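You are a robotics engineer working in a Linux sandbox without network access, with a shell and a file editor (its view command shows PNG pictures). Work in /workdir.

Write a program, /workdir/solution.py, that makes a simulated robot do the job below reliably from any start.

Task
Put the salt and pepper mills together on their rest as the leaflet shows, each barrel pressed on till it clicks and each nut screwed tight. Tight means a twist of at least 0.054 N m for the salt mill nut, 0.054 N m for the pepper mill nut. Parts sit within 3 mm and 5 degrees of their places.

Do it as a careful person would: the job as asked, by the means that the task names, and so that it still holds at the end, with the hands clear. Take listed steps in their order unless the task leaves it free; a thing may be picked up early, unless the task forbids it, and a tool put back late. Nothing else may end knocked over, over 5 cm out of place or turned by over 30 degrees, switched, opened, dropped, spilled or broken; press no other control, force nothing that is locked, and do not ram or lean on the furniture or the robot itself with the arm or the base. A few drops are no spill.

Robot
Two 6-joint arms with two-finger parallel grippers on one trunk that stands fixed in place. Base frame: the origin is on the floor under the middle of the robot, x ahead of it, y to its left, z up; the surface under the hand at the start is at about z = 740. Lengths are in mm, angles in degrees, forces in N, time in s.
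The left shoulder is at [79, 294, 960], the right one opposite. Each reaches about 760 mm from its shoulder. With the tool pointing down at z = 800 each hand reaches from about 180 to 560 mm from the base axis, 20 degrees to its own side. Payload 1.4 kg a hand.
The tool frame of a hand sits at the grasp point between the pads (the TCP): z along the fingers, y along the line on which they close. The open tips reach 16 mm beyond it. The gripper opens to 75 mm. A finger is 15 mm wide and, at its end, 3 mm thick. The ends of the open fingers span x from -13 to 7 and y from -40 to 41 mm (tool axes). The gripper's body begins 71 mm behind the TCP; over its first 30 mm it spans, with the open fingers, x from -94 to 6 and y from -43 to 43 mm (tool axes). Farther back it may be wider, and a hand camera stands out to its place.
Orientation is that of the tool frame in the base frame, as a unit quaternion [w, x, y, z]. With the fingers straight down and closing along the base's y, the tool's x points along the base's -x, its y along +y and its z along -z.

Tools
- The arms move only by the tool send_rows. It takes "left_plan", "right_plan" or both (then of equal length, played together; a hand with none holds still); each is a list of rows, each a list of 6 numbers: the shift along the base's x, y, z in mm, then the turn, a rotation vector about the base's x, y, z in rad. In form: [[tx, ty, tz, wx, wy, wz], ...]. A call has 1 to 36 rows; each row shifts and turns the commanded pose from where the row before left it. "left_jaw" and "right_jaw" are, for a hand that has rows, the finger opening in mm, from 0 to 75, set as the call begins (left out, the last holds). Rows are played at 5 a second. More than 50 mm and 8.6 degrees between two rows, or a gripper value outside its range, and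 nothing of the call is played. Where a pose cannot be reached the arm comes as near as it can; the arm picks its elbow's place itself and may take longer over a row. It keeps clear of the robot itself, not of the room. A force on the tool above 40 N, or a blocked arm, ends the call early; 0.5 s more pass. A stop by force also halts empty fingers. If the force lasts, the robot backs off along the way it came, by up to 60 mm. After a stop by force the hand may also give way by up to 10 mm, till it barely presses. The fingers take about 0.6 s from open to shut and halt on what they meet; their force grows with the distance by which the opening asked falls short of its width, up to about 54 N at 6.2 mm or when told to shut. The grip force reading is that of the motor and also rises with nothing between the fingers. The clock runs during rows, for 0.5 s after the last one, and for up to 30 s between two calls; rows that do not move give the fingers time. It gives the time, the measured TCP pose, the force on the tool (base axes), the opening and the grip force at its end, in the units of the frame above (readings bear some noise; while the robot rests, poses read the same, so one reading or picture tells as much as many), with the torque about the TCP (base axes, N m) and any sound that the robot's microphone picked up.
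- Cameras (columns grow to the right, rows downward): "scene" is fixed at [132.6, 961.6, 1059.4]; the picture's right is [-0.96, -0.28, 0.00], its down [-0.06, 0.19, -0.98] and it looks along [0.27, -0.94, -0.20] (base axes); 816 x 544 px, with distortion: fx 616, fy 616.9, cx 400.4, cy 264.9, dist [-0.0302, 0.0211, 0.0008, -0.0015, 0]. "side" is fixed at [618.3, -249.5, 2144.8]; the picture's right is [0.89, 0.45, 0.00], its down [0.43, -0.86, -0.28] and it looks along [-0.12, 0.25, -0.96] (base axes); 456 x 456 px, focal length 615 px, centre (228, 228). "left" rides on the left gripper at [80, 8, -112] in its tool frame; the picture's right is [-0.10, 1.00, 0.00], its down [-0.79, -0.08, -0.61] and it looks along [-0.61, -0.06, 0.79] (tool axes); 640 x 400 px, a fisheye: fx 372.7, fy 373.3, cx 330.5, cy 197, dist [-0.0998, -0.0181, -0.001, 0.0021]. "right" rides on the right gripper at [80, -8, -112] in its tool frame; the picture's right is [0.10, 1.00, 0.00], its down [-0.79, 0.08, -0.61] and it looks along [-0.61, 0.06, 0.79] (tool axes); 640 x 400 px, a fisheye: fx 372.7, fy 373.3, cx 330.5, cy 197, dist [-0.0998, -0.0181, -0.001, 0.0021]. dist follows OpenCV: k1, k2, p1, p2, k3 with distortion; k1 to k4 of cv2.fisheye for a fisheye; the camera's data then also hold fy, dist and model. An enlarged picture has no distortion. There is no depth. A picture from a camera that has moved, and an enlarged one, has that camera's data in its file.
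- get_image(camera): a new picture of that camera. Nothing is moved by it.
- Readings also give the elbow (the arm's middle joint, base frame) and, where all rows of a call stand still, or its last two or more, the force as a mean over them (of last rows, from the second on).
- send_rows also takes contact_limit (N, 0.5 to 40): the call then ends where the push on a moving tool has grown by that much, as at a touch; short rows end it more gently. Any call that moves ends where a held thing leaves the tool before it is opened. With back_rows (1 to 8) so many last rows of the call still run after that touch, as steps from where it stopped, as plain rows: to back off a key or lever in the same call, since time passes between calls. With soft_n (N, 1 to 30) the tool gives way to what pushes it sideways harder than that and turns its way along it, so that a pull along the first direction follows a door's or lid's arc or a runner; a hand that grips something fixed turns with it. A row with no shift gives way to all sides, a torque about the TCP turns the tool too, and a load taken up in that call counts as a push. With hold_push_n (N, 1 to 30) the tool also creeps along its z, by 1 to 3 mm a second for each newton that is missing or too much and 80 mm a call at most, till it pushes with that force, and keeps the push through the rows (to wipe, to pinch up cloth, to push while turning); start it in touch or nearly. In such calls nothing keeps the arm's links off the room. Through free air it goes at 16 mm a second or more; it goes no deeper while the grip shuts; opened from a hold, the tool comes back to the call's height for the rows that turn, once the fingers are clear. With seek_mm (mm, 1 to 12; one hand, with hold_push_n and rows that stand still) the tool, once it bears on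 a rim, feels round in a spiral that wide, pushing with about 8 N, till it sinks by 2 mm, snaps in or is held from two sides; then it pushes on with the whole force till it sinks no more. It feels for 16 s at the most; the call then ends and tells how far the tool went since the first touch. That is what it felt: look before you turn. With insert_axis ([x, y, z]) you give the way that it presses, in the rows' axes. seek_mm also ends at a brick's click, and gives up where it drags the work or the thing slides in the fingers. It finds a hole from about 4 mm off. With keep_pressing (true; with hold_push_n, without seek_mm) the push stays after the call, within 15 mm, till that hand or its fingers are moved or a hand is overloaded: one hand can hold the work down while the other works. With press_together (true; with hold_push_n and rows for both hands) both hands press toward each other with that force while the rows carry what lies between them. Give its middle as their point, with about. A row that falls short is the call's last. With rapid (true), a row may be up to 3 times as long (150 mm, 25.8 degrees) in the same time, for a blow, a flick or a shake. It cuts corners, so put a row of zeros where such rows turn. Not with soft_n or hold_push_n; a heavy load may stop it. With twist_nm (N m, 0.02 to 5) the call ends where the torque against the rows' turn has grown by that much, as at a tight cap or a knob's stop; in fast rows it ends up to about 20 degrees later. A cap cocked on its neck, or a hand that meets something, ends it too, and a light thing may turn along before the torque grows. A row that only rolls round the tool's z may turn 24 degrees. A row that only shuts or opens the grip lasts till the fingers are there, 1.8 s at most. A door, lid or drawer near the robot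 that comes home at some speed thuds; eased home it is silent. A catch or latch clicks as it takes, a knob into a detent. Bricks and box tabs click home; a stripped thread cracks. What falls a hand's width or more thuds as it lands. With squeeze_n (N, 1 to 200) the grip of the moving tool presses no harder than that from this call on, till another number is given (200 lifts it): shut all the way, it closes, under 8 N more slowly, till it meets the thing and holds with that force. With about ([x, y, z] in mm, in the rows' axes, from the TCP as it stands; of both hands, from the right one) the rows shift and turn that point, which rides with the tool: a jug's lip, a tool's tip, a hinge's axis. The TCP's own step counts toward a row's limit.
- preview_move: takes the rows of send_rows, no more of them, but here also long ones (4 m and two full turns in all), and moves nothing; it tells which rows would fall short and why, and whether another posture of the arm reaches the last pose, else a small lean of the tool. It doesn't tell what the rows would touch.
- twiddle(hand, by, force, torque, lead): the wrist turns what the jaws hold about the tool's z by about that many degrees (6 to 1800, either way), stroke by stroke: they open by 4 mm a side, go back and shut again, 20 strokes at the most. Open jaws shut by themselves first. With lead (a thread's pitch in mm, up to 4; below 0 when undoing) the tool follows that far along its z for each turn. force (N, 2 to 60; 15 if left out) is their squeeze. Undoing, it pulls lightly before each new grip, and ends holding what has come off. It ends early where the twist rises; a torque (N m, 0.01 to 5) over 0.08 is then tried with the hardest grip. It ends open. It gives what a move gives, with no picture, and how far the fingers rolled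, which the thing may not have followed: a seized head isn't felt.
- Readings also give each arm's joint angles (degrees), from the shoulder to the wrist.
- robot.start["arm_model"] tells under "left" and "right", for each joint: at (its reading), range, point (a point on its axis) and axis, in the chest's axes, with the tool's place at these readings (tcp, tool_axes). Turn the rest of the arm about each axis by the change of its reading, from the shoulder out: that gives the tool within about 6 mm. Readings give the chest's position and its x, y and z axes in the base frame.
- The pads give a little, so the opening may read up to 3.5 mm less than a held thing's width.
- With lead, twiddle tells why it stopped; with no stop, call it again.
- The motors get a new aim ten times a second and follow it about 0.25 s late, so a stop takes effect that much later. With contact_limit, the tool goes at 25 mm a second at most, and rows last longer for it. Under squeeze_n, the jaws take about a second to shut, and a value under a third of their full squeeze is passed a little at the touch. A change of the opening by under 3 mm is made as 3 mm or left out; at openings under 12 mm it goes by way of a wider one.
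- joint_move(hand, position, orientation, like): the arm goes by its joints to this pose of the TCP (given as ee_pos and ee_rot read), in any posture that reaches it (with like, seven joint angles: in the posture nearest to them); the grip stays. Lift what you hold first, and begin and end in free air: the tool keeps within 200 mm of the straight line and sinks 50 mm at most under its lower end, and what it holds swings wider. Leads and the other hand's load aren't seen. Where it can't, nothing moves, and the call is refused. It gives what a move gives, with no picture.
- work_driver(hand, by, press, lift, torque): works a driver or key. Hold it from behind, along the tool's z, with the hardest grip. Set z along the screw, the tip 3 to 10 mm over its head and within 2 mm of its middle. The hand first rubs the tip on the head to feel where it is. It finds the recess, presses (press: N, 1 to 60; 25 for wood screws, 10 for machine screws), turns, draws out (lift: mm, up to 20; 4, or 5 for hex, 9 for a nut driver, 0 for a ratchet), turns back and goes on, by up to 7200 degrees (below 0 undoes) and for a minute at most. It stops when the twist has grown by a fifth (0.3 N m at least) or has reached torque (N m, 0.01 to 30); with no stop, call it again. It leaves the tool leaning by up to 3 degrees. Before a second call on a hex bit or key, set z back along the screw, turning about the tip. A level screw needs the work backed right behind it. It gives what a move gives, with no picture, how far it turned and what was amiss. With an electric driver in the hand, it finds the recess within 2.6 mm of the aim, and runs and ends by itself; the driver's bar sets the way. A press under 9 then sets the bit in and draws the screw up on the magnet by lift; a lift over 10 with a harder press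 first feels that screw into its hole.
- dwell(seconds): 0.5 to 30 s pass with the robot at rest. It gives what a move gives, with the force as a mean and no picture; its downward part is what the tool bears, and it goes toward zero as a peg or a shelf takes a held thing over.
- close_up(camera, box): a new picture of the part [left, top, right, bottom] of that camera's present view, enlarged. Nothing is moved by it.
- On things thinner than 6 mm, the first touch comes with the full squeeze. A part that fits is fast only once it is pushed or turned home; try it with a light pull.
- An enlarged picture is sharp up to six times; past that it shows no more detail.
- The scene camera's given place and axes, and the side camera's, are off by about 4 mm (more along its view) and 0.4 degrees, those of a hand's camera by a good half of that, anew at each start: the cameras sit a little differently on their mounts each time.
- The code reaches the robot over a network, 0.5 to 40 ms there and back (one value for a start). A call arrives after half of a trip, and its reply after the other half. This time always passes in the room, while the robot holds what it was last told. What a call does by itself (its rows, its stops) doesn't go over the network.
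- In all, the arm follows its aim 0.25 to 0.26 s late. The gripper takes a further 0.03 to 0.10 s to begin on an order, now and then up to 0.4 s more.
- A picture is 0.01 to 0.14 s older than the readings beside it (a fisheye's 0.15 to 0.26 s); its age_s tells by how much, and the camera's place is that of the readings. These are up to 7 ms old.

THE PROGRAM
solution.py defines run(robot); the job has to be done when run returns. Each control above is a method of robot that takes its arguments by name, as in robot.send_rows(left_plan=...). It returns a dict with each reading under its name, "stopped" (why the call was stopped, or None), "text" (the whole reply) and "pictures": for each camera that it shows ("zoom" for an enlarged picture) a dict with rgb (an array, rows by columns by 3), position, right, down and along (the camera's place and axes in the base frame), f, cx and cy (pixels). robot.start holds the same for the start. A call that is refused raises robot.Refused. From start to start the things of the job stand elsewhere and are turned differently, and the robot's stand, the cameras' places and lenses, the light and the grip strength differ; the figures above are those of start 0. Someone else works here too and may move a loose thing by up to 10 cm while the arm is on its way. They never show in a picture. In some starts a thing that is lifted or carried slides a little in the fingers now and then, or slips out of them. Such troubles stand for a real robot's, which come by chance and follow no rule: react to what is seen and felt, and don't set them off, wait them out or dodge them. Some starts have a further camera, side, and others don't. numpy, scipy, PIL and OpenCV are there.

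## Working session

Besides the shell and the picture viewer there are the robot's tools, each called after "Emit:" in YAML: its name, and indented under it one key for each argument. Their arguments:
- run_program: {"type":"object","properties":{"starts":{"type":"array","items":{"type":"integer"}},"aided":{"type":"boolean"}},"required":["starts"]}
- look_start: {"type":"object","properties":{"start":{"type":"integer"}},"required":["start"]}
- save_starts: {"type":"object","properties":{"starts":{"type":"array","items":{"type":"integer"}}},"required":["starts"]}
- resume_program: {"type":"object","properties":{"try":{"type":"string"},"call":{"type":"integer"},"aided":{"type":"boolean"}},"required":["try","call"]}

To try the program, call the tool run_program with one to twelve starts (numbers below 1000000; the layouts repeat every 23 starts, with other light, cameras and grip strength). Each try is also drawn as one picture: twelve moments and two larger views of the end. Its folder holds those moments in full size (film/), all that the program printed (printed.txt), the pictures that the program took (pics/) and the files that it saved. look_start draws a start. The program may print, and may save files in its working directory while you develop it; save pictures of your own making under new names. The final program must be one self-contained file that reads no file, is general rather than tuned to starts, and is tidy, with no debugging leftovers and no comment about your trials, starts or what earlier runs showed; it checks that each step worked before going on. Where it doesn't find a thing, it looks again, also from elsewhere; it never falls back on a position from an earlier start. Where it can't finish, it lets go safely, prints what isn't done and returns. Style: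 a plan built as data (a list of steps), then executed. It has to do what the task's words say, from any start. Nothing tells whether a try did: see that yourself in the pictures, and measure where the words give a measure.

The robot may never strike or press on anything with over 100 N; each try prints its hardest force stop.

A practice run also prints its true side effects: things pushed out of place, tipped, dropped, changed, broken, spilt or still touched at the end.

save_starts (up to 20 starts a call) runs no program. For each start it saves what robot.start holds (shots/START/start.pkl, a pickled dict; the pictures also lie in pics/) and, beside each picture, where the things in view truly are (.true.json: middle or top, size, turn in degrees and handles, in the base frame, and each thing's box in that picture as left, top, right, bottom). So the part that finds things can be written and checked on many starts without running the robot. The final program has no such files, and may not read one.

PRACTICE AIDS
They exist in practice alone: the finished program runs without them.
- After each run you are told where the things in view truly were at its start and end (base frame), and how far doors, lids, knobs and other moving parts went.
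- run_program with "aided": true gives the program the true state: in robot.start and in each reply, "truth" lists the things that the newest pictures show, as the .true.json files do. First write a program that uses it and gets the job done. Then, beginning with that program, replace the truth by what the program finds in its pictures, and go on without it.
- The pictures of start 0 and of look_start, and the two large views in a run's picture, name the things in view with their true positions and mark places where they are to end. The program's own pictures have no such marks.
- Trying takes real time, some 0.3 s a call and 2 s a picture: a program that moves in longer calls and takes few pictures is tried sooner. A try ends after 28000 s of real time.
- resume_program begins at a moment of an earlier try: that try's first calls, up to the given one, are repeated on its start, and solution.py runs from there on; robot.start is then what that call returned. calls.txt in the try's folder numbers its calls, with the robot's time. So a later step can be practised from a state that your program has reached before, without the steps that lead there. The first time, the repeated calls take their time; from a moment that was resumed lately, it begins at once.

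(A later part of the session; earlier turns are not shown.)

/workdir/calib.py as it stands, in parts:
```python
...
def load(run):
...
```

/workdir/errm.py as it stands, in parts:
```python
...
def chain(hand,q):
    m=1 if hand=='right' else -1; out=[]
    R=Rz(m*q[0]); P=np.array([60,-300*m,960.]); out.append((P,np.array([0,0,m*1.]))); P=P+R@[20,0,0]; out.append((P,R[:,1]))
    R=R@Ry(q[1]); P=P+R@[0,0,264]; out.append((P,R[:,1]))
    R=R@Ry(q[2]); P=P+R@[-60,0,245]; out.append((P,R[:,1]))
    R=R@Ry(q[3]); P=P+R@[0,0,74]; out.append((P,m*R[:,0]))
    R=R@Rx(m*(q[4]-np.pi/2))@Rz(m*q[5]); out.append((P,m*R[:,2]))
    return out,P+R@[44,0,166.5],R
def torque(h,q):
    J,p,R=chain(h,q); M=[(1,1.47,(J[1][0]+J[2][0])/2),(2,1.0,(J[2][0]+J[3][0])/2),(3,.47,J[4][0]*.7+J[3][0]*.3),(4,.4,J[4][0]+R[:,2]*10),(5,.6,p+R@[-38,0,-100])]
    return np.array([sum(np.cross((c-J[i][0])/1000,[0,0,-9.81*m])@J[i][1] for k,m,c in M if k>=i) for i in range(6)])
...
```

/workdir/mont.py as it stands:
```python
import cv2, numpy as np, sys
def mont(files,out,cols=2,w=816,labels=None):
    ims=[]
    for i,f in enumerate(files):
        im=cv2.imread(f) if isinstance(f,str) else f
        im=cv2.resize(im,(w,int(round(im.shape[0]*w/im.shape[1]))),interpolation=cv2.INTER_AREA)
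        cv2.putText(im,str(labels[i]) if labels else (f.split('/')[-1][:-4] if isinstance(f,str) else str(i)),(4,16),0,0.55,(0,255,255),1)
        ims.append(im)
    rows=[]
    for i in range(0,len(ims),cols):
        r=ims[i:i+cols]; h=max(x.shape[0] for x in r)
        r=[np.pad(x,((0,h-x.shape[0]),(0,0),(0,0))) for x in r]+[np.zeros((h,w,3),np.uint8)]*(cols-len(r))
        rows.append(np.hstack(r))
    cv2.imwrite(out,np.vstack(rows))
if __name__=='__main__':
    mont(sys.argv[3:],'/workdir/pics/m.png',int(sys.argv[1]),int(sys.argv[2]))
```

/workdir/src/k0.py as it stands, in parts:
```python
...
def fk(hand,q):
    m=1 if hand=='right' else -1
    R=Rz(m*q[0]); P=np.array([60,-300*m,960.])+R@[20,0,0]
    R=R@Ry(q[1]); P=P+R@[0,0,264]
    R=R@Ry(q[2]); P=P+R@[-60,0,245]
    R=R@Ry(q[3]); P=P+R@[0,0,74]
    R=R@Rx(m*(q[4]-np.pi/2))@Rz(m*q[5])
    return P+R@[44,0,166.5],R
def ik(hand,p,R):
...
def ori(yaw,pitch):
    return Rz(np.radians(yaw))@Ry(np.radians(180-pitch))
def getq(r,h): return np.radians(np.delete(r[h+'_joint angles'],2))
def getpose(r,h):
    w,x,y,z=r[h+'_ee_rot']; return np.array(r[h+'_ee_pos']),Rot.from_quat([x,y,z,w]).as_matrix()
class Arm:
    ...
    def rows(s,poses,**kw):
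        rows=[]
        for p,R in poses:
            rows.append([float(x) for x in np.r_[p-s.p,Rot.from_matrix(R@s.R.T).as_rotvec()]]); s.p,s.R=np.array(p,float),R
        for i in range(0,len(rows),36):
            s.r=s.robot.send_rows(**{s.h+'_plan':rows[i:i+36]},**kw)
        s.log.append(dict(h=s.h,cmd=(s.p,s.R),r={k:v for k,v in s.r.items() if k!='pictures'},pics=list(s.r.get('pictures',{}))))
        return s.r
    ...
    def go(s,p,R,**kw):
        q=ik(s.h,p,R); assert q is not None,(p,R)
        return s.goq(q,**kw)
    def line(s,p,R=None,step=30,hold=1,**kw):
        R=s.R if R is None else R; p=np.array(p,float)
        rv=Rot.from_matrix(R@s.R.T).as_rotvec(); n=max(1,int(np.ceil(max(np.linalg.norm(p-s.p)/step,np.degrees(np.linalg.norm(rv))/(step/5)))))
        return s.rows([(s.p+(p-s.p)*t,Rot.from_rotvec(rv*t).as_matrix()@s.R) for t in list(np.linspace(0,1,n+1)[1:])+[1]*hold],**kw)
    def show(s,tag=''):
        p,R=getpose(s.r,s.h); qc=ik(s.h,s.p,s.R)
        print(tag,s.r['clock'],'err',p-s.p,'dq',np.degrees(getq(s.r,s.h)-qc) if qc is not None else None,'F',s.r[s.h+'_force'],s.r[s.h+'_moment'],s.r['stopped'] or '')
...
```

View /workdir/pics/m.png

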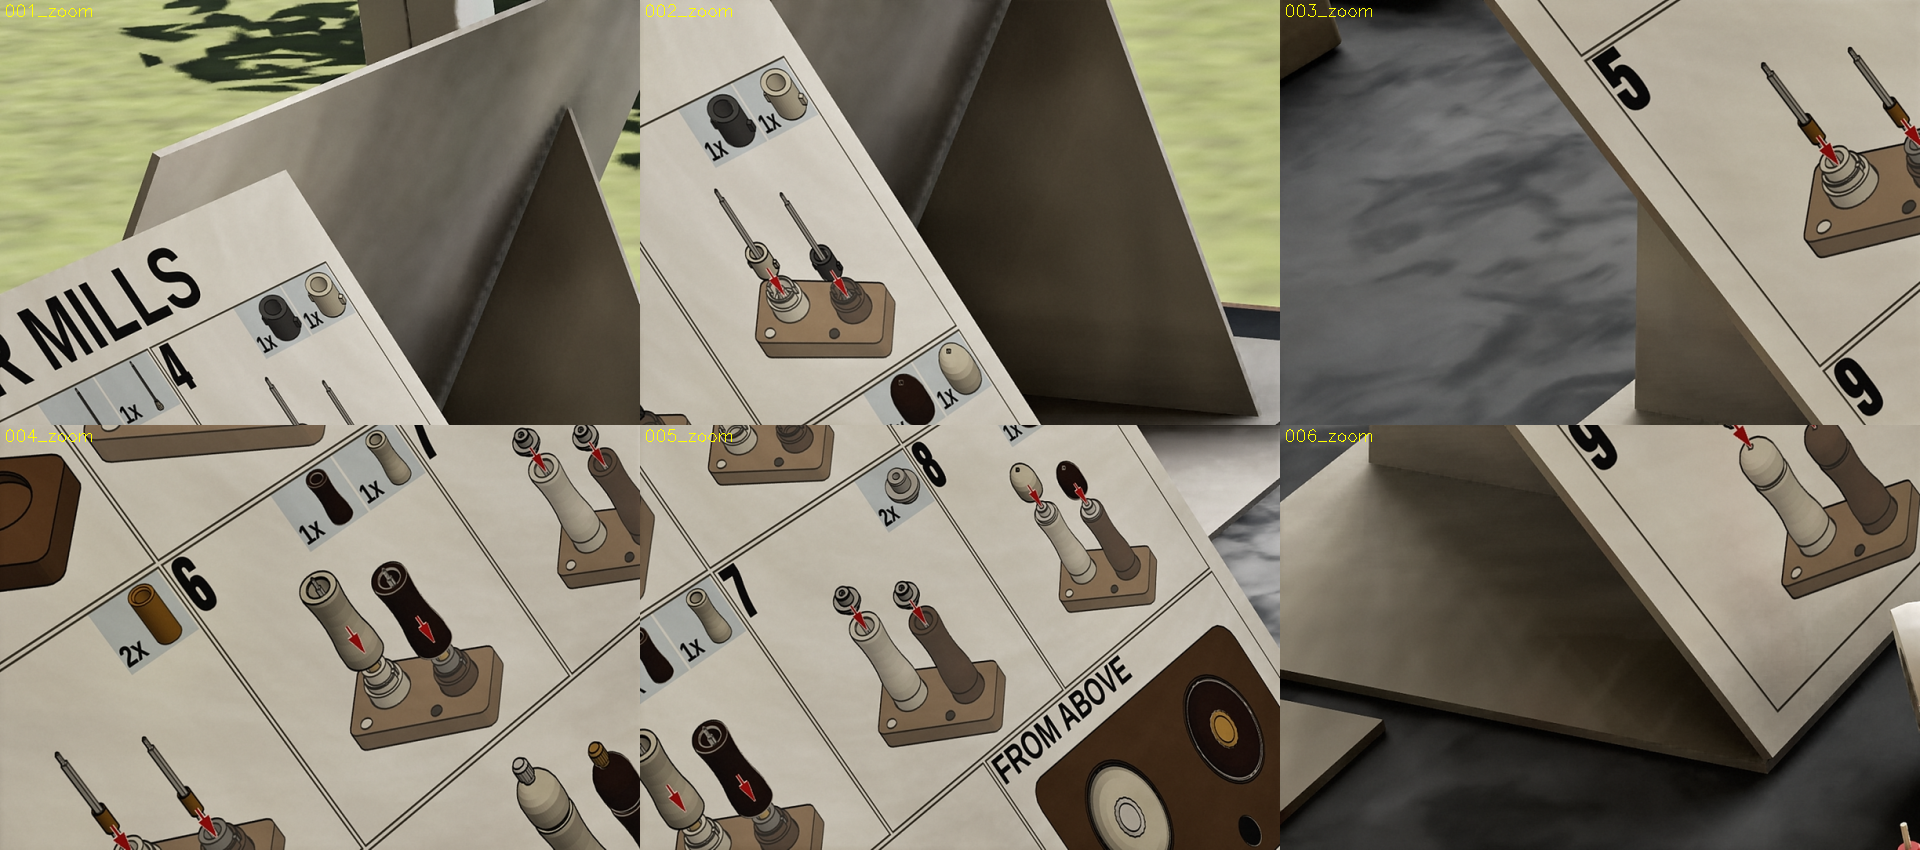

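```bash
cd /workdir && cat > a1.py <<'E'
import sys; sys.path.insert(0,'src')
from errm import *
for run in ('010_start18','009_start4','009_start12'):
  log,shots=pickle.load(open(f'runs/{run}/log.pkl','rb'))[:2]
  if run[1]=='1':
    print({k:v for k,v in shots[0]['pic'].items() if k!='rgb'}); print(log[5]['r']['text'])
  for h in ('left','right'):
    E=[];T=[];G=[]
    for l in log:
        if l['h']!=h or h+'_mean force' not in l['r']: continue
        r=l['r']; q=getq(r,h); qc=ik(h,*l['cmd'])
        if qc is None: continue
        J,p,R=chain(h,q); F=np.array(r[h+'_mean force']); M=np.array(r[h+'_moment'])
        T.append([a@(np.cross((p-o)/1000,F)+M) for o,a in J]); E.append(qc-q); G.append(torque(h,q))
    E,T,G=map(np.array,(E,T,G))
    if len(E)<10: continue
    print(run,h,len(E))
    for j in range(6):
        A=np.c_[E[:,j],np.ones(len(E)),G[:,j]]; x=np.linalg.lstsq(A,T[:,j],rcond=None)[0]
        print('  ',j,x,'res',np.std(A@x-T[:,j]).round(3),'e',np.degrees(np.percentile(E[:,j],[2,15,30,70,85,98])))
E
python3 a1.py
```

```text
{'position': array([360.2, 146.3, 915.9]), 'right': array([ 0.96,  0.26, -0.11]), 'down': array([ 0.21, -0.4 ,  0.89]), 'along': array([ 0.19, -0.88, -0.44]), 'f': 494.1, 'cx': 321.0, 'cy': 415.2, 'age_s': 0.206}
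clock: 13.5
left_ee_pos: [352.0, 56.4, 923.8]
left_ee_rot: [0.003, 0.458, 0.889, -0.007]
left_force: [-2.1, 1.4, -1.7]
left_moment: [0.0, -0.03, -0.05]
left_opening: 75.1
left_grip_force: 0.1
left_joint angles: [41.1, 34.3, 0.0, 72.6, 72.6, 89.4, -13.5]
left_elbow: [187.0, 188.9, 1177.9]
right_ee_pos: [215.0, -551.4, 998.2]
right_ee_rot: [0.071, 0.482, 0.873, -0.038]
right_force: [-0.3, 0.3, 0.2]
right_moment: [-0.02, 0.03, -0.02]
right_opening: 75.1
right_grip_force: 0.0
right_joint angles: [-58.3, 6.2, 0.0, 93.0, 71.6, 89.8, -0.5]
right_elbow: [86.1, -341.0, 1222.0]
left joints allow a turn about the tool's z of: [100.0, -130.0]
chest position: [0.0, -0.1, 960.0]
chest axes: [[1.0, 0.0, 0.0], [0.0, 1.0, 0.0], [0.0, 0.0, 1.0]]
stops so far: 1
010_start18 left 61
   0 [-9.96  0.02  0.  ] res 0.111 e [-0.15 -0.11 -0.08  0.14  0.21  0.31]
   1 [11.08  0.07 -0.01] res 0.154 e [-0.64 -0.35 -0.18  0.46  0.59  0.79]
   2 [-28.01  -1.75   0.32] res 0.392 e [-1.2  -0.88 -0.56 -0.22  0.02  0.13]
   3 [20.53 -0.18  0.26] res 0.318 e [-0.25  0.06  0.19  0.39  0.62  0.87]
   4 [-0.26 -0.    0.13] res 0.03 e [-0.48 -0.35 -0.26  0.11  0.19  0.44]
   5 [-2.48  0.   -0.17] res 0.043 e [-0.33 -0.22 -0.11  0.13  0.35  0.43]
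010_start18 right 61
   0 [2.07 0.02 0.  ] res 0.116 e [-1.35 -0.91 -0.19  0.4   0.66  1.17]
   1 [5.13 0.11 0.04] res 0.144 e [-6.34 -5.26 -4.74 -3.96 -3.66 -3.37]
   2 [-1.4  -0.04  0.04] res 0.417 e [ 3.89  4.56  5.02  6.47  8.26 10.17]
   3 [ 2.09  0.05 -0.01] res 0.308 e [-4.84 -3.47 -2.86 -1.25 -0.94 -0.51]
   4 [ 0.88 -0.02  0.17] res 0.04 e [-0.77 -0.45 -0.22  0.55  0.89  1.08]
   5 [-0.7   0.03  1.34] res 0.046 e [1.18 1.55 2.04 2.68 2.85 3.53]
009_start4 left 41
   0 [-7.24  0.    0.  ] res 0.103 e [-0.15 -0.09 -0.07  0.17  0.22  0.33]
   1 [15.25 -0.19  0.03] res 0.181 e [-0.64 -0.45 -0.32  0.25  0.49  0.64]
   2 [-29.01  -3.29   0.71] res 0.435 e [-0.73 -0.44 -0.03  0.33  0.63  0.75]
   3 [20.6   0.09  0.07] res 0.389 e [-0.83 -0.48 -0.36  0.06  0.31  0.62]
   4 [-2.29 -0.01  0.19] res 0.048 e [-0.4  -0.26 -0.16  0.16  0.3   0.53]
   5 [  0.16  -0.   130.48] res 0.045 e [-0.57 -0.33 -0.26  0.25  0.29  0.46]
009_start12 left 41
   0 [ 2.48 -0.01  0.  ] res 0.104 e [-0.33 -0.13 -0.04  0.17  0.31  0.54]
   1 [14.34 -0.18  0.02] res 0.145 e [-0.53 -0.25 -0.08  0.44  0.69  1.09]
   2 [-18.42  -2.23   0.46] res 0.44 e [-1.84 -1.01 -0.8  -0.1  -0.03  0.29]
   3 [12.46 -0.03  0.18] res 0.384 e [-0.7  -0.12  0.02  0.57  0.77  1.19]
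   4 [-1.11 -0.01 -0.12] res 0.052 e [-0.48 -0.32 -0.15  0.08  0.27  0.47]
   5 [  1.84  -0.   162.31] res 0.04 e [-0.5  -0.36 -0.18  0.2   0.33  0.58]
009_start12 right 41
   0 [-2.18 -0.01  0.  ] res 0.105 e [-1.06 -0.74 -0.53 -0.07  0.06  0.41]
   1 [ 0.26 -0.46  0.06] res 0.144 e [-3.74 -2.07 -1.85 -1.25 -1.14 -0.5 ]
   2 [ 3.26 -1.82  0.35] res 0.403 e [1.04 1.44 1.71 2.4  3.46 7.18]
   3 [-6.56 -0.15 -0.  ] res 0.353 e [-3.84 -1.77 -1.2  -0.7  -0.57 -0.26]
   4 [ 0.21 -0.01  0.06] res 0.05 e [-0.79 -0.34 -0.17  0.2   0.47  0.6 ]
   5 [ -1.77  -0.01 140.07] res 0.045 e [-0.68 -0.41 -0.28  0.22  0.46  0.63]
```

```bash
cd /workdir && head -c 2500 runs/010_start18/calls.txt; cat > a1.py <<'E'
import sys; sys.path.insert(0,'src')
from errm import *
for run in ('010_start18','009_start4','009_start12'):
  log,shots=pickle.load(open(f'runs/{run}/log.pkl','rb'))[:2]
  for i,l in enumerate(log):
    if l['r']['stopped'] or i<2: print(run,i,l['h'],l['r']['stopped'],l['cmd'][0],l['r'][l['h']+'_ee_pos'],l['r']['text'][:600] if l['r']['stopped'] else '')
E
python3 a1.py
```

```text
1 4.5 s send_rows
2 8.3 s send_rows
3 8.3 s get_image
4 8.4 s close_up
5 9.1 s send_rows
6 10.4 s send_rows
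7 10.5 s close_up
8 12.6 s send_rows
9 12.7 s close_up
10 13.5 s send_rows
11 14.8 s send_rows
12 14.9 s close_up
13 16.8 s send_rows
14 16.9 s close_up
15 17.6 s send_rows
16 19.0 s send_rows
17 19.0 s close_up
18 20.9 s send_rows
19 21.0 s close_up
20 21.7 s send_rows
21 23.1 s send_rows
22 23.1 s close_up
23 25.8 s send_rows
24 25.9 s close_up
25 26.6 s send_rows
26 28.0 s send_rows
27 28.0 s close_up
28 30.6 s send_rows
29 30.6 s close_up
30 31.3 s send_rows
31 32.7 s send_rows
32 32.7 s close_up
33 36.5 s send_rows
34 36.5 s close_up
35 37.3 s send_rows
36 38.7 s send_rows
37 38.7 s close_up
38 42.7 s send_rows
39 42.7 s close_up
40 43.4 s send_rows
41 44.8 s send_rows
42 44.8 s close_up
43 47.1 s send_rows
44 47.2 s close_up
45 47.9 s send_rows
46 49.3 s send_rows
47 49.3 s close_up
48 52.9 s send_rows
49 52.9 s close_up
50 53.7 s send_rows
51 55.0 s send_rows
52 55.0 s close_up
53 58.0 s send_rows
54 58.0 s close_up
55 58.9 s send_rows
56 60.2 s send_rows
57 60.2 s close_up
58 62.6 s send_rows
59 62.6 s close_up
60 63.4 s send_rows
61 64.7 s send_rows
62 64.7 s close_up
63 69.3 s send_rows
64 69.3 s close_up
65 70.1 s send_rows
66 71.4 s send_rows
67 71.5 s close_up
68 75.0 s send_rows
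69 75.0 s close_up
70 75.8 s send_rows
71 77.1 s send_rows
72 77.2 s close_up
73 79.9 s send_rows
74 80.0 s close_up
75 80.7 s send_rows
76 82.0 s send_rows
77 82.1 s close_up
78 84.0 s send_rows
79 84.1 s close_up
80 84.8 s send_rows
81 86.2 s send_rows
82 86.2 s close_up
83 88.1 s send_rows
84 88.2 s close_up
85 88.9 s send_rows
86 90.3 s send_rows
87 90.3 s close_up
88 93.0 s send_rows
89 93.1 s close_up
90 93.8 s send_rows
91 95.2 s send_rows
92 95.2 s close_up
93 98.0 s send_rows
94 98.0 s close_up
95 98.7 s send_rows
96 100.1 s send_rows
97 100.1 s close_up
98 103.2 s send_rows
99 103.3 s close_up
100 104.0 s send_rows
101 105.4 s send_rows
102 105.4 s close_up
103 108.3 s send_rows
104 108.4 s close_up
105 109.1 s send_rows
106 110.5 s send_rows
107 110.5 s close_up
108 113.5 s send_rows
109 113.5 s close_up
110 114.3 s send_rows
111 115.6 s send_rows
112 115.6 s close_up
113 117.6 s send_rows
114 117.6 s close_up
115 118.4 s send_rows
116 119.7 s send_rows
117 119.7 s close_up
118 122.3 s send_rows
119 122.3 s close_up
120 123.1 s send_rows
121 124.4 s send_rows
122 124.4 s close_up
123 127.0 s send_rows
124 127.0 s close_up
125 127.8 s send_rows
126 129010_start18 0 right stopped in row 20 (right hand): the arm was blocked; the commanded pose is now the measured one [ 200. -560. 1000.] [215.0, -551.5, 998.1] clock: 4.5
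left_ee_pos: [294.8, 155.4, 1017.3]
left_ee_rot: [-0.003, 0.0, 1.0, -0.004]
left_force: [0.1, 0.0, -0.2]
left_moment: [0.02, 0.03, 0.02]
left_opening: 75.1
left_grip_force: 0.1
left_joint angles: [27.1, 9.7, 0.0, 85.6, 84.8, 89.5, 27.1]
left_elbow: [118.1, 269.9, 1220.1]
right_ee_pos: [215.0, -551.5, 998.1]
right_ee_rot: [0.07, 0.482, 0.873, -0.039]
right_force: [-0.1, 1.0, 0.9]
right_moment: [0.0, 0.01, 0.01]
right_opening: 75.1
right_grip_force: 0.1
right_joint angles: [-58.3, 6.2, 0.0, 93.0, 71.5, 89.9, -0.5]
right_elbow: [86.1, -341.0, 1222.0]
right joints allow a turn about the
010_start18 1 left None [382.65  25.95 848.04] [384.5, 27.2, 850.2] 
009_start4 0 right None [ 200. -560. 1000.] [198.7, -559.6, 997.6] 
009_start4 1 left None [510.79  72.4  845.81] [508.9, 71.0, 848.0] 
009_start12 0 right stopped in row 18 (right hand): the arm was blocked; the commanded pose is now the measured one [ 200. -560. 1000.] [202.4, -556.8, 999.6] clock: 4.3
left_ee_pos: [304.8, 136.0, 960.9]
left_ee_rot: [-0.002, 0.0, 1.0, -0.003]
left_force: [0.1, 0.2, -0.1]
left_moment: [-0.04, -0.01, -0.01]
left_opening: 74.9
left_grip_force: 0.1
left_joint angles: [29.4, 13.2, 0.0, 94.2, 72.6, 89.6, 29.3]
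left_elbow: [130.1, 260.8, 1217.1]
right_ee_pos: [202.4, -556.8, 999.6]
right_ee_rot: [0.072, 0.497, 0.864, -0.042]
right_force: [-0.5, -1.1, -0.8]
right_moment: [0.0, 0.0, 0.03]
right_opening: 74.9
right_grip_force: 0.1
right_joint angles: [-60.9, 5.5, 0.0, 93.4, 71.4, 89.9, -1.0]
right_elbow: [82.0, -340.0, 1223.3]
right joints allow a turn abou
009_start12 1 left None [405.6   39.82 850.78] [405.0, 41.6, 851.8] 
```

```bash
cd /workdir && ls runs/010_start18/film | head -20; python3 mont.py 2 816 runs/010_start18/film/$(ls runs/010_start18/film | sed -n 2p) runs/009_start12/film/$(ls runs/009_start12/film | sed -n 2p) shots/18/pics/000_side.png shots/12/pics/000_side.png; python3 - <<'E'
import pickle
log=pickle.load(open('runs/010_start18/log.pkl','rb'))[0]; print(log[0]['r']['text'][500:])
E
```

```text
00_0s.png
01_19s.png
02_43s.png
03_59s.png
04_82s.png
05_100s.png
06_127s.png
07_152s.png
08_195s.png
09_234s.png
10_291s.png
11_332s.png
0.0, 93.0, 71.5, 89.9, -0.5]
right_elbow: [86.1, -341.0, 1222.0]
right joints allow a turn about the tool's z of: [120.0, -120.0]
the right forearm leant on something, up to 22 N
chest position: [-0.1, -0.0, 960.0]
chest axes: [[1.0, 0.0, 0.0001], [0.0, 1.0, -0.0001], [-0.0001, 0.0001, 1.0]]
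stops so far: 1
stopped in row 20 (right hand): the arm was blocked; the commanded pose is now the measured one
```

View /workdir/pics/m.png

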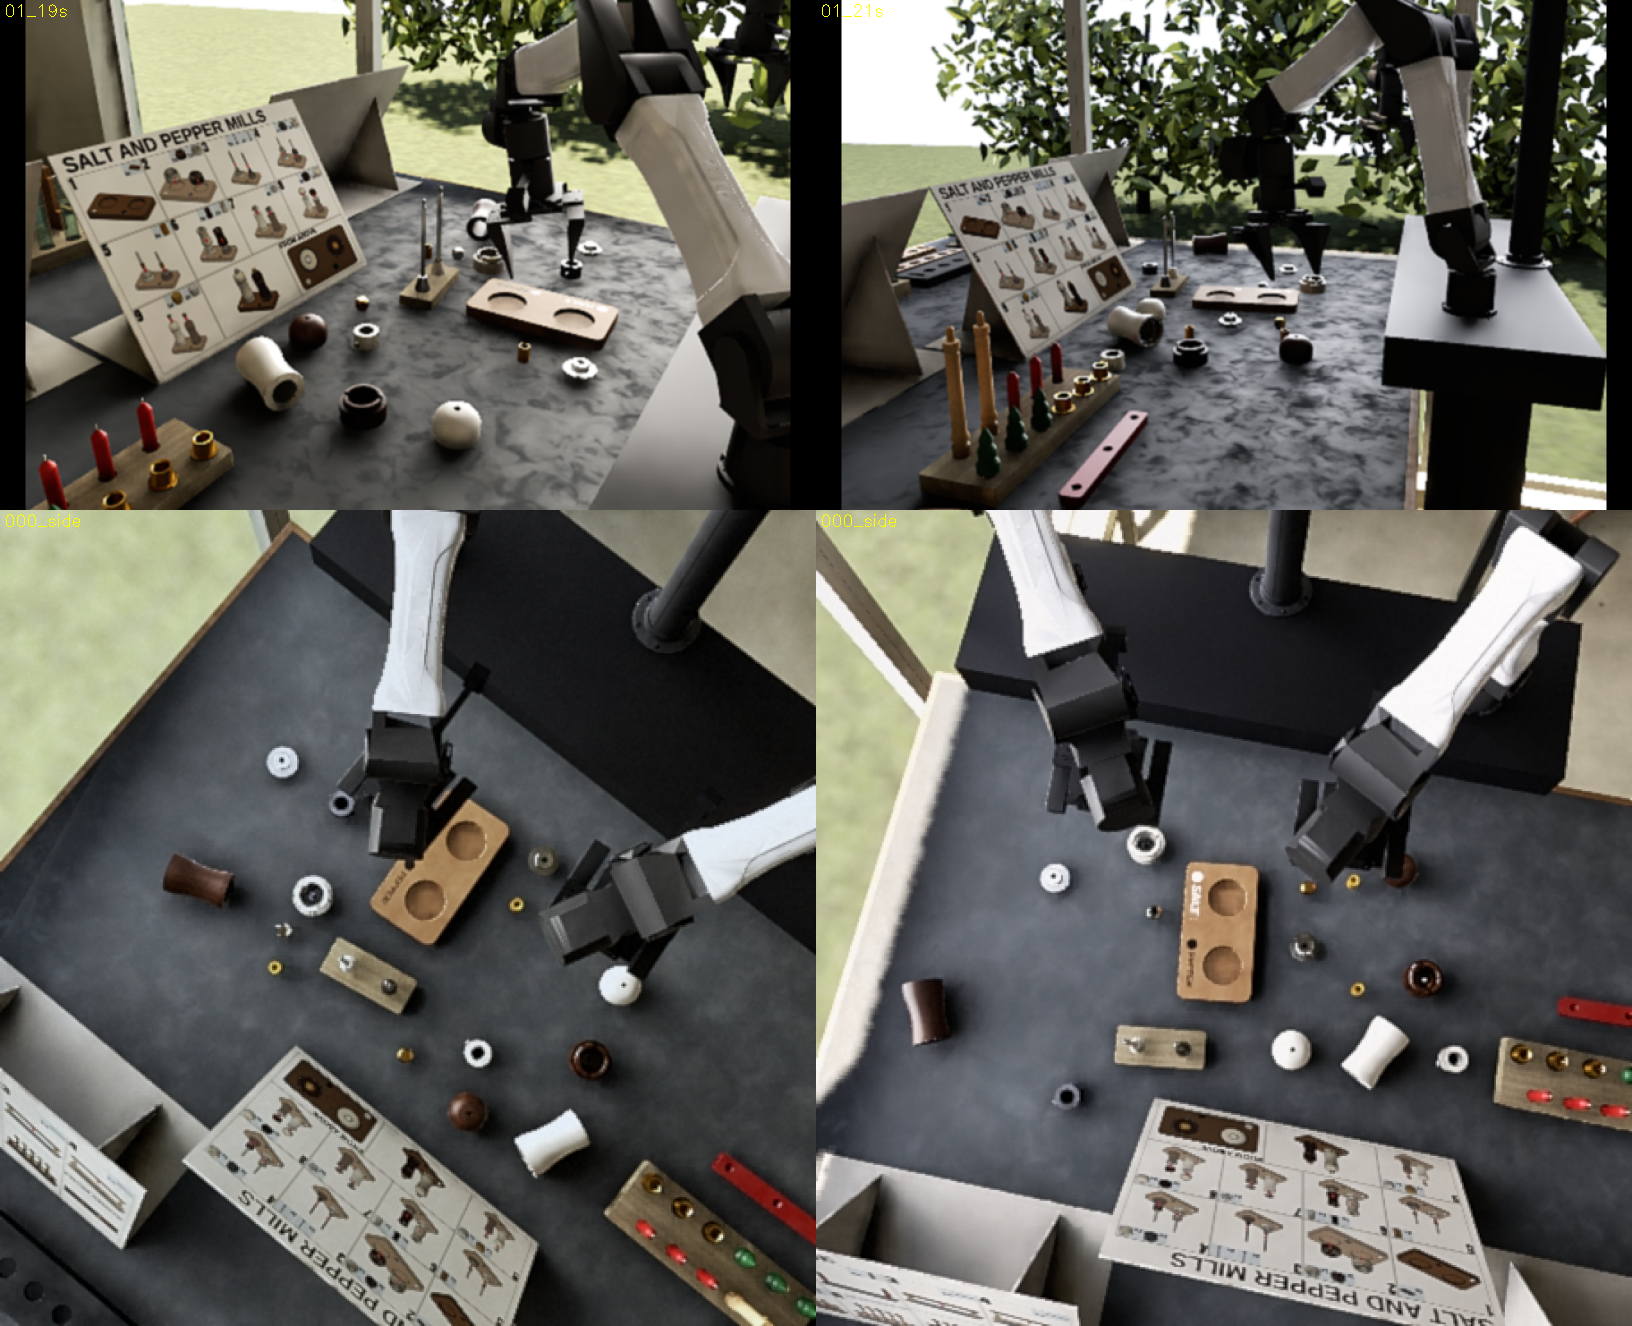

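```bash
cd /workdir
cat > e6.py <<'E'
def run(robot):
    log=[]
    try: run2(robot,log)
    finally: pickle.dump(log,open('log.pkl','wb'))
def run2(robot,log):
    h='right'; A=Arm(robot,h,log); rng=np.random.default_rng(1); d=np.radians
    def seq(Q,tag,**kw):
        r=A.rows([fk(h,q) for q in Q],**kw); log[-1].update(tag=tag,Q=np.array(Q))
        if r['stopped']: A.p,A.R=getpose(r,h); print(tag,r['stopped'])
    A.go([500,-250,960],ori(5,45),right_jaw=0); q0=ik(h,A.p,A.R); q=q0.copy()
    for i in range(40):
        m=[.8,1.2,2,4][i%4]; s=rng.choice([-1,1],6); s=np.where(np.abs(q-q0)>d(3),np.sign(q0-q),s); q=q+d(m)*s
        seq([q]*3,'step%g'%m)
    for i in range(36):
        q=q0+d(rng.uniform(-1,1,6)); s=np.array([1,1,1,1,1,1.])
        if i%3==0: seq([q+d(a)*s for a in (.9,-.8,.7,-.6,.5,-.4,.3,-.2,.1,0,0)],'dith1')
        elif i%3==1: seq([q+d(a)*s for a in np.repeat((1,-.8,.65,-.5,.4,-.3,.2,0),2)],'dith2')
        else: seq([q+d(a)*s for a in (-2,-2,-1.5,-1,-.5,0,0,0)],'ramp')
    for i in range(24):
        q=q+d(.06); seq([q],'creep')
    for th,p in ((45,[300,-300,775]),(10,[300,-300,775])):
        A.go(np.array(p)+[0,0,60],ori(0,th)); A.line(p)
        for dz in (10,20,25,30,40,50,60,75,90,60,30,0):
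            A.line(np.array(p)-[0,0,dz],hold=3,step=10); log[-1].update(tag='press%d'%th)
            A.show(str(dz))
            if A.r['stopped']: A.p,A.R=getpose(A.r,h); break
        A.line(np.array(p)+[0,0,60])
E
cat src/k0.py e6.py > solution.py
```

```text
(no output)
```

Emit:
run_program:
  starts: [0]

```text
start 0: the program crashed; ended at 6 s after 5 calls; force stops 0; side effects: none; picture: runs/011_start0/film.png
truly, at the start (base frame, mm): mill rest middle [354.0, 15.0, 750.0], turned -165.0 degrees; salt mill foot middle [583.0, -258.0, 754.0], turned -120.0 degrees; salt mill shaft middle [590.0, -157.0, 828.0], turned -90.0 degrees; salt burr ring middle [470.0, 184.0, 751.0], turned 86.0 degrees; spacer sleeve middle [567.0, -7.0, 751.0], turned 97.0 degrees; guide collar middle [751.0, -186.0, 749.0], turned 84.0 degrees; salt mill head middle [519.0, 86.0, 758.0], turned 162.0 degrees; pepper mill foot middle [566.0, 411.0, 754.0], turned -169.0 degrees; pepper mill shaft middle [589.0, -93.0, 828.0], turned -65.0 degrees; pepper burr ring middle [722.0, -90.0, 751.0], turned 174.0 degrees; spacer sleeve middle [620.0, 149.0, 751.0], turned -43.0 degrees; guide collar middle [600.0, 79.0, 749.0], turned -129.0 degrees; pepper mill head middle [248.0, 246.0, 758.0], turned 40.0 degrees; salt mill barrel middle [510.0, 293.0, 766.0], turned -31.0 degrees; salt mill nut middle [377.0, -98.0, 749.0], turned -57.0 degrees; pepper mill barrel middle [457.0, -206.0, 766.0], turned -91.0 degrees
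truly, at the end (base frame, mm): mill rest middle [354.0, 15.0, 750.0], turned -165.0 degrees; salt mill foot middle [583.0, -258.0, 754.0], turned -120.0 degrees; salt mill shaft middle [590.0, -157.0, 828.0], turned -90.0 degrees; salt burr ring middle [470.0, 184.0, 751.0], turned 86.0 degrees; spacer sleeve middle [567.0, -7.0, 751.0], turned 97.0 degrees; guide collar middle [751.0, -186.0, 749.0], turned 84.0 degrees; salt mill head middle [519.0, 86.0, 758.0], turned 162.0 degrees; pepper mill foot middle [566.0, 411.0, 754.0], turned -169.0 degrees; pepper mill shaft middle [589.0, -93.0, 828.0], turned -65.0 degrees; pepper burr ring middle [722.0, -90.0, 751.0], turned 174.0 degrees; spacer sleeve middle [620.0, 149.0, 751.0], turned -43.0 degrees; guide collar middle [600.0, 79.0, 749.0], turned -129.0 degrees; pepper mill head middle [248.0, 246.0, 758.0], turned 40.0 degrees; salt mill barrel middle [510.0, 293.0, 766.0], turned -31.0 degrees; salt mill nut middle [377.0, -98.0, 749.0], turned -57.0 degrees; pepper mill barrel middle [457.0, -206.0, 766.0], turned -91.0 degrees
Traceback (most recent call last):
  File "solution.py", line 76, in run
    try: run2(robot,log)
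         ~~~~^^^^^^^^^^^
  File "solution.py", line 86, in run2
    seq([q]*3,'step%g'%m)
    ~~~^^^^^^^^^^^^^^^^^^
  File "solution.py", line 81, in seq
    r=A.rows([fk(h,q) for q in Q],**kw); log[-1].update(tag=tag,Q=np.array(Q))
  File "solution.py", line 41, in rows
    s.r=s.robot.send_rows(**{s.h+'_plan':rows[i:i+36]},**kw)
        ~~~~~~~~~~~~~~~~~^^^^^^^^^^^^^^^^^^^^^^^^^^^^^^^^^^^
Refused: row 1 steps farther than a row can; nothing moved
```

```bash
cd /workdir && sed -i 's/\[.8,1.2,2,4\]/[.8,1.1,1.5,2.2]/; s/for a in (-2,-2,-1.5/for a in (0,-1,-2,-2,-1.5/; s/for a in (.9,-.8/for a in (0,.9,-.8/; s/np.repeat((1,-.8/np.repeat((0,1,-.8/' e6.py && cat src/k0.py e6.py > solution.py
```

```text
(no output)
```

Emit:
run_program:
  starts: [0]

```text
start 0: the program ran to its end; ended at 218 s after 131 calls; force stops 0; side effects: none; picture: runs/012_start0/film.png
truly, at the start (base frame, mm): mill rest middle [354.0, 15.0, 750.0], turned -165.0 degrees; salt mill foot middle [583.0, -258.0, 754.0], turned -120.0 degrees; salt mill shaft middle [590.0, -157.0, 828.0], turned -90.0 degrees; salt burr ring middle [470.0, 184.0, 751.0], turned 86.0 degrees; spacer sleeve middle [567.0, -7.0, 751.0], turned 97.0 degrees; guide collar middle [751.0, -186.0, 749.0], turned 84.0 degrees; salt mill head middle [519.0, 86.0, 758.0], turned 162.0 degrees; pepper mill foot middle [566.0, 411.0, 754.0], turned -169.0 degrees; pepper mill shaft middle [589.0, -93.0, 828.0], turned -65.0 degrees; pepper burr ring middle [722.0, -90.0, 751.0], turned 174.0 degrees; spacer sleeve middle [620.0, 149.0, 751.0], turned -43.0 degrees; guide collar middle [600.0, 79.0, 749.0], turned -129.0 degrees; pepper mill head middle [248.0, 246.0, 758.0], turned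 40.0 degrees; salt mill barrel middle [510.0, 293.0, 766.0], turned -31.0 degrees; salt mill nut middle [377.0, -98.0, 749.0], turned -57.0 degrees; pepper mill barrel middle [457.0, -206.0, 766.0], turned -91.0 degrees
truly, at the end (base frame, mm): mill rest middle [354.0, 15.0, 750.0], turned -165.0 degrees; salt mill foot middle [583.0, -258.0, 754.0], turned -120.0 degrees; salt mill shaft middle [590.0, -157.0, 828.0], turned -90.0 degrees; salt burr ring middle [470.0, 184.0, 751.0], turned 86.0 degrees; spacer sleeve middle [567.0, -7.0, 751.0], turned 97.0 degrees; guide collar middle [751.0, -186.0, 749.0], turned 84.0 degrees; salt mill head middle [519.0, 86.0, 758.0], turned 162.0 degrees; pepper mill foot middle [566.0, 411.0, 754.0], turned -169.0 degrees; pepper mill shaft middle [589.0, -93.0, 828.0], turned -65.0 degrees; pepper burr ring middle [722.0, -90.0, 751.0], turned 174.0 degrees; spacer sleeve middle [620.0, 149.0, 751.0], turned -43.0 degrees; guide collar middle [600.0, 79.0, 749.0], turned -129.0 degrees; pepper mill head middle [248.0, 246.0, 758.0], turned 40.0 degrees; salt mill barrel middle [510.0, 293.0, 766.0], turned -31.0 degrees; salt mill nut middle [377.0, -98.0, 749.0], turned -57.0 degrees; pepper mill barrel middle [457.0, -206.0, 766.0], turned -91.0 degrees
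15.3  2.5 81.3] dq None F [-0.1, 0.3, 0.3] [0.0, 0.01, 0.0] 
20 184.4 err [15.3  2.5 91.3] dq None F [0.8, 0.6, 0.1] [-0.02, 0.02, 0.01] 
25 185.2 err [15.2  2.5 96.3] dq None F [0.2, -0.3, -0.1] [-0.04, 0.0, 0.02] 
30 185.9 err [ 15.2   2.5 101.3] dq None F [0.6, -0.2, 0.0] [-0.03, -0.02, -0.01] 
40 186.6 err [ 15.2   2.5 111.2] dq None F [2.0, 0.1, 0.5] [-0.02, 0.0, 0.0] 
50 187.3 err [ 15.2   2.5 121.2] dq [  0.3  -62.25 -10.04  72.69  -0.4    0.  ] F [0.0, -0.3, 0.4] [0.0, -0.05, 0.0] 
60 188.1 err [ 15.1   2.5 131.2] dq [  0.3  -68.12  -9.06  77.58  -0.4    0.  ] F [1.0, -0.7, -0.2] [0.0, 0.02, -0.03] 
75 188.8 err [ 15.1   2.4 146.2] dq None F [-0.9, 0.6, 0.1] [-0.01, 0.01, -0.02] 
90 189.5 err [ 15.1   2.4 161.2] dq None F [0.1, 0.4, 0.6] [0.0, 0.04, -0.02] 
60 191.2 err [ 13.5   2.3 157.8] dq [  0.1  -74.52 -13.56  88.78  -0.6   -0.1 ] F [-0.1, -0.1, -0.6] [-0.01, -0.03, -0.01] 
30 193.0 err [ 13.6   0.8 158. ] dq None F [-0.3, -0.4, -0.3] [0.01, -0.01, 0.02] 
0 194.7 err [ 13.8   1.9 157.8] dq None F [-0.7, 0.3, -0.1] [-0.02, -0.02, 0.02] 
10 200.2 err [ 14.1   2.1 161.8] dq [  0.2  -18.34 -23.54  42.08  -0.5   -0.1 ] F [0.8, 0.6, -0.7] [0.03, -0.02, -0.05] 
20 201.5 err [ 13.9   2.1 162.2] dq [  0.2  -20.31 -22.23  42.64  -0.5   -0.1 ] F [-0.7, 0.8, 0.6] [-0.02, 0.02, -0.01] 
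25 202.8 err [ 14.3   2.  161.4] dq [  0.2  -20.88 -21.53  42.61  -0.5   -0.1 ] F [0.4, -0.2, 0.0] [0.0, 0.01, -0.02] 
30 204.2 err [ 14.9   2.6 162. ] dq [  0.3  -21.76 -21.01  42.87  -0.5   -0.1 ] F [0.3, 0.7, 0.1] [0.01, 0.05, 0.02] 
40 205.5 err [ 13.7   2.6 161. ] dq [  0.3  -23.6  -19.18  42.98  -0.5   -0.1 ] F [0.2, 0.3, 0.4] [0.02, 0.0, 0.0] 
50 206.8 err [ 14.6   2.8 161.3] dq [  0.3  -25.2  -17.94  43.24  -0.5   -0.1 ] F [-0.3, 0.1, 0.3] [0.01, 0.02, -0.01] 
60 208.2 err [ 14.2   2.4 161.5] dq [  0.2  -26.97 -16.39  43.36  -0.5   -0.1 ] F [0.8, -0.8, 0.5] [0.0, 0.02, 0.02] 
75 209.7 err [ 14.9   2.7 161.9] dq [  0.3  -29.3  -14.26  43.55  -0.5   -0.1 ] F [-0.6, 0.4, 0.3] [0.0, 0.03, -0.02] 
90 211.2 err [ 15.3   2.5 162.4] dq [  0.2  -31.4  -12.07  43.58  -0.5   -0.1 ] F [0.2, -0.3, 0.4] [0.03, -0.01, -0.01] 
60 212.9 err [ 12.8   2.5 157.3] dq [  0.2  -26.37 -15.99  42.86  -0.5   -0.1 ] F [0.3, -0.3, -0.7] [-0.02, -0.02, 0.03] 
30 214.7 err [ 12.8   2.2 157.7] dq [  0.2  -21.46 -20.31  42.37  -0.5   -0.1 ] F [0.3, 0.1, -0.6] [-0.02, -0.01, -0.01] 
0 216.4 err [ 13.8   2.  158. ] dq [  0.2  -16.16 -24.55  41.21  -0.5   -0.2 ] F [0.1, 0.1, 1.0] [0.0, -0.01, -0.02]
```

```bash
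cd /workdir && cat > a2.py <<'E'
import sys; sys.path.insert(0,'src')
from v0 import *
log=pickle.load(open(sys.argv[1]+'/log.pkl','rb')); h='right'
def fq(r,h):
    q=getq(r,h); p,R=getpose(r,h); p0,R0=fk(h,q); J=np.array([np.r_[(fk(h,q+1e-5*e)[0]-p0),Rot.from_matrix(fk(h,q+1e-5*e)[1]@R0.T).as_rotvec()]/1e-5 for e in np.eye(6)]).T
    w=np.r_[[1/.12]*3,[1/.0008]*3]; A=np.vstack([J*w[:,None],np.eye(6)/.0006]); b=np.r_[np.r_[p-p0,Rot.from_matrix(R@R0.T).as_rotvec()]*w,np.zeros(6)]
    return q+np.linalg.lstsq(A,b,rcond=None)[0]
if __name__=='__main__':
  by={}
  for i,l in enumerate(log):
    if 'Q' not in l: continue
    q=fq(l['r'],h); e=np.degrees(l['Q'][-1]-q); t=l['tag']
    if t.startswith('step') and i>1: s=np.sign(l['Q'][-1]-log[i-1]['Q'][-1]); by.setdefault(t,[]).append((e,s))
    else: by.setdefault(t,[]).append((e,l['cmd'][0]-getpose(l['r'],h)[0]))
  for t in by:
    E=np.array([e for e,s in by[t]]); S=np.array([s for e,s in by[t]]); print(t)
    if t.startswith('step'):
        for j in range(6): print('   ',j,'+',np.sort(E[S[:,j]>0,j]),'-',np.sort(E[S[:,j]<0,j]))
    elif t=='creep': print(np.c_[E,S])
    else: print('   mean',E.mean(0),'sd',E.std(0),'pos',S.mean(0),S.std(0))
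  for l in log[101:106]: print(l['cmd'][0],[x for x in l['r']['text'].split('\n') if not x.startswith(('left','chest'))])
E
python3 a2.py runs/012_start0
```

```text
Traceback (most recent call last):
  File "/workdir/a2.py", line 16, in <module>
    E=np.array([e for e,s in by[t]]); S=np.array([s for e,s in by[t]]); print(t)
                                        ~~~~~~~~^^^^^^^^^^^^^^^^^^^^^^
ValueError: setting an array element with a sequence. The requested array has an inhomogeneous shape after 1 dimensions. The detected shape was (10,) + inhomogeneous part.
```

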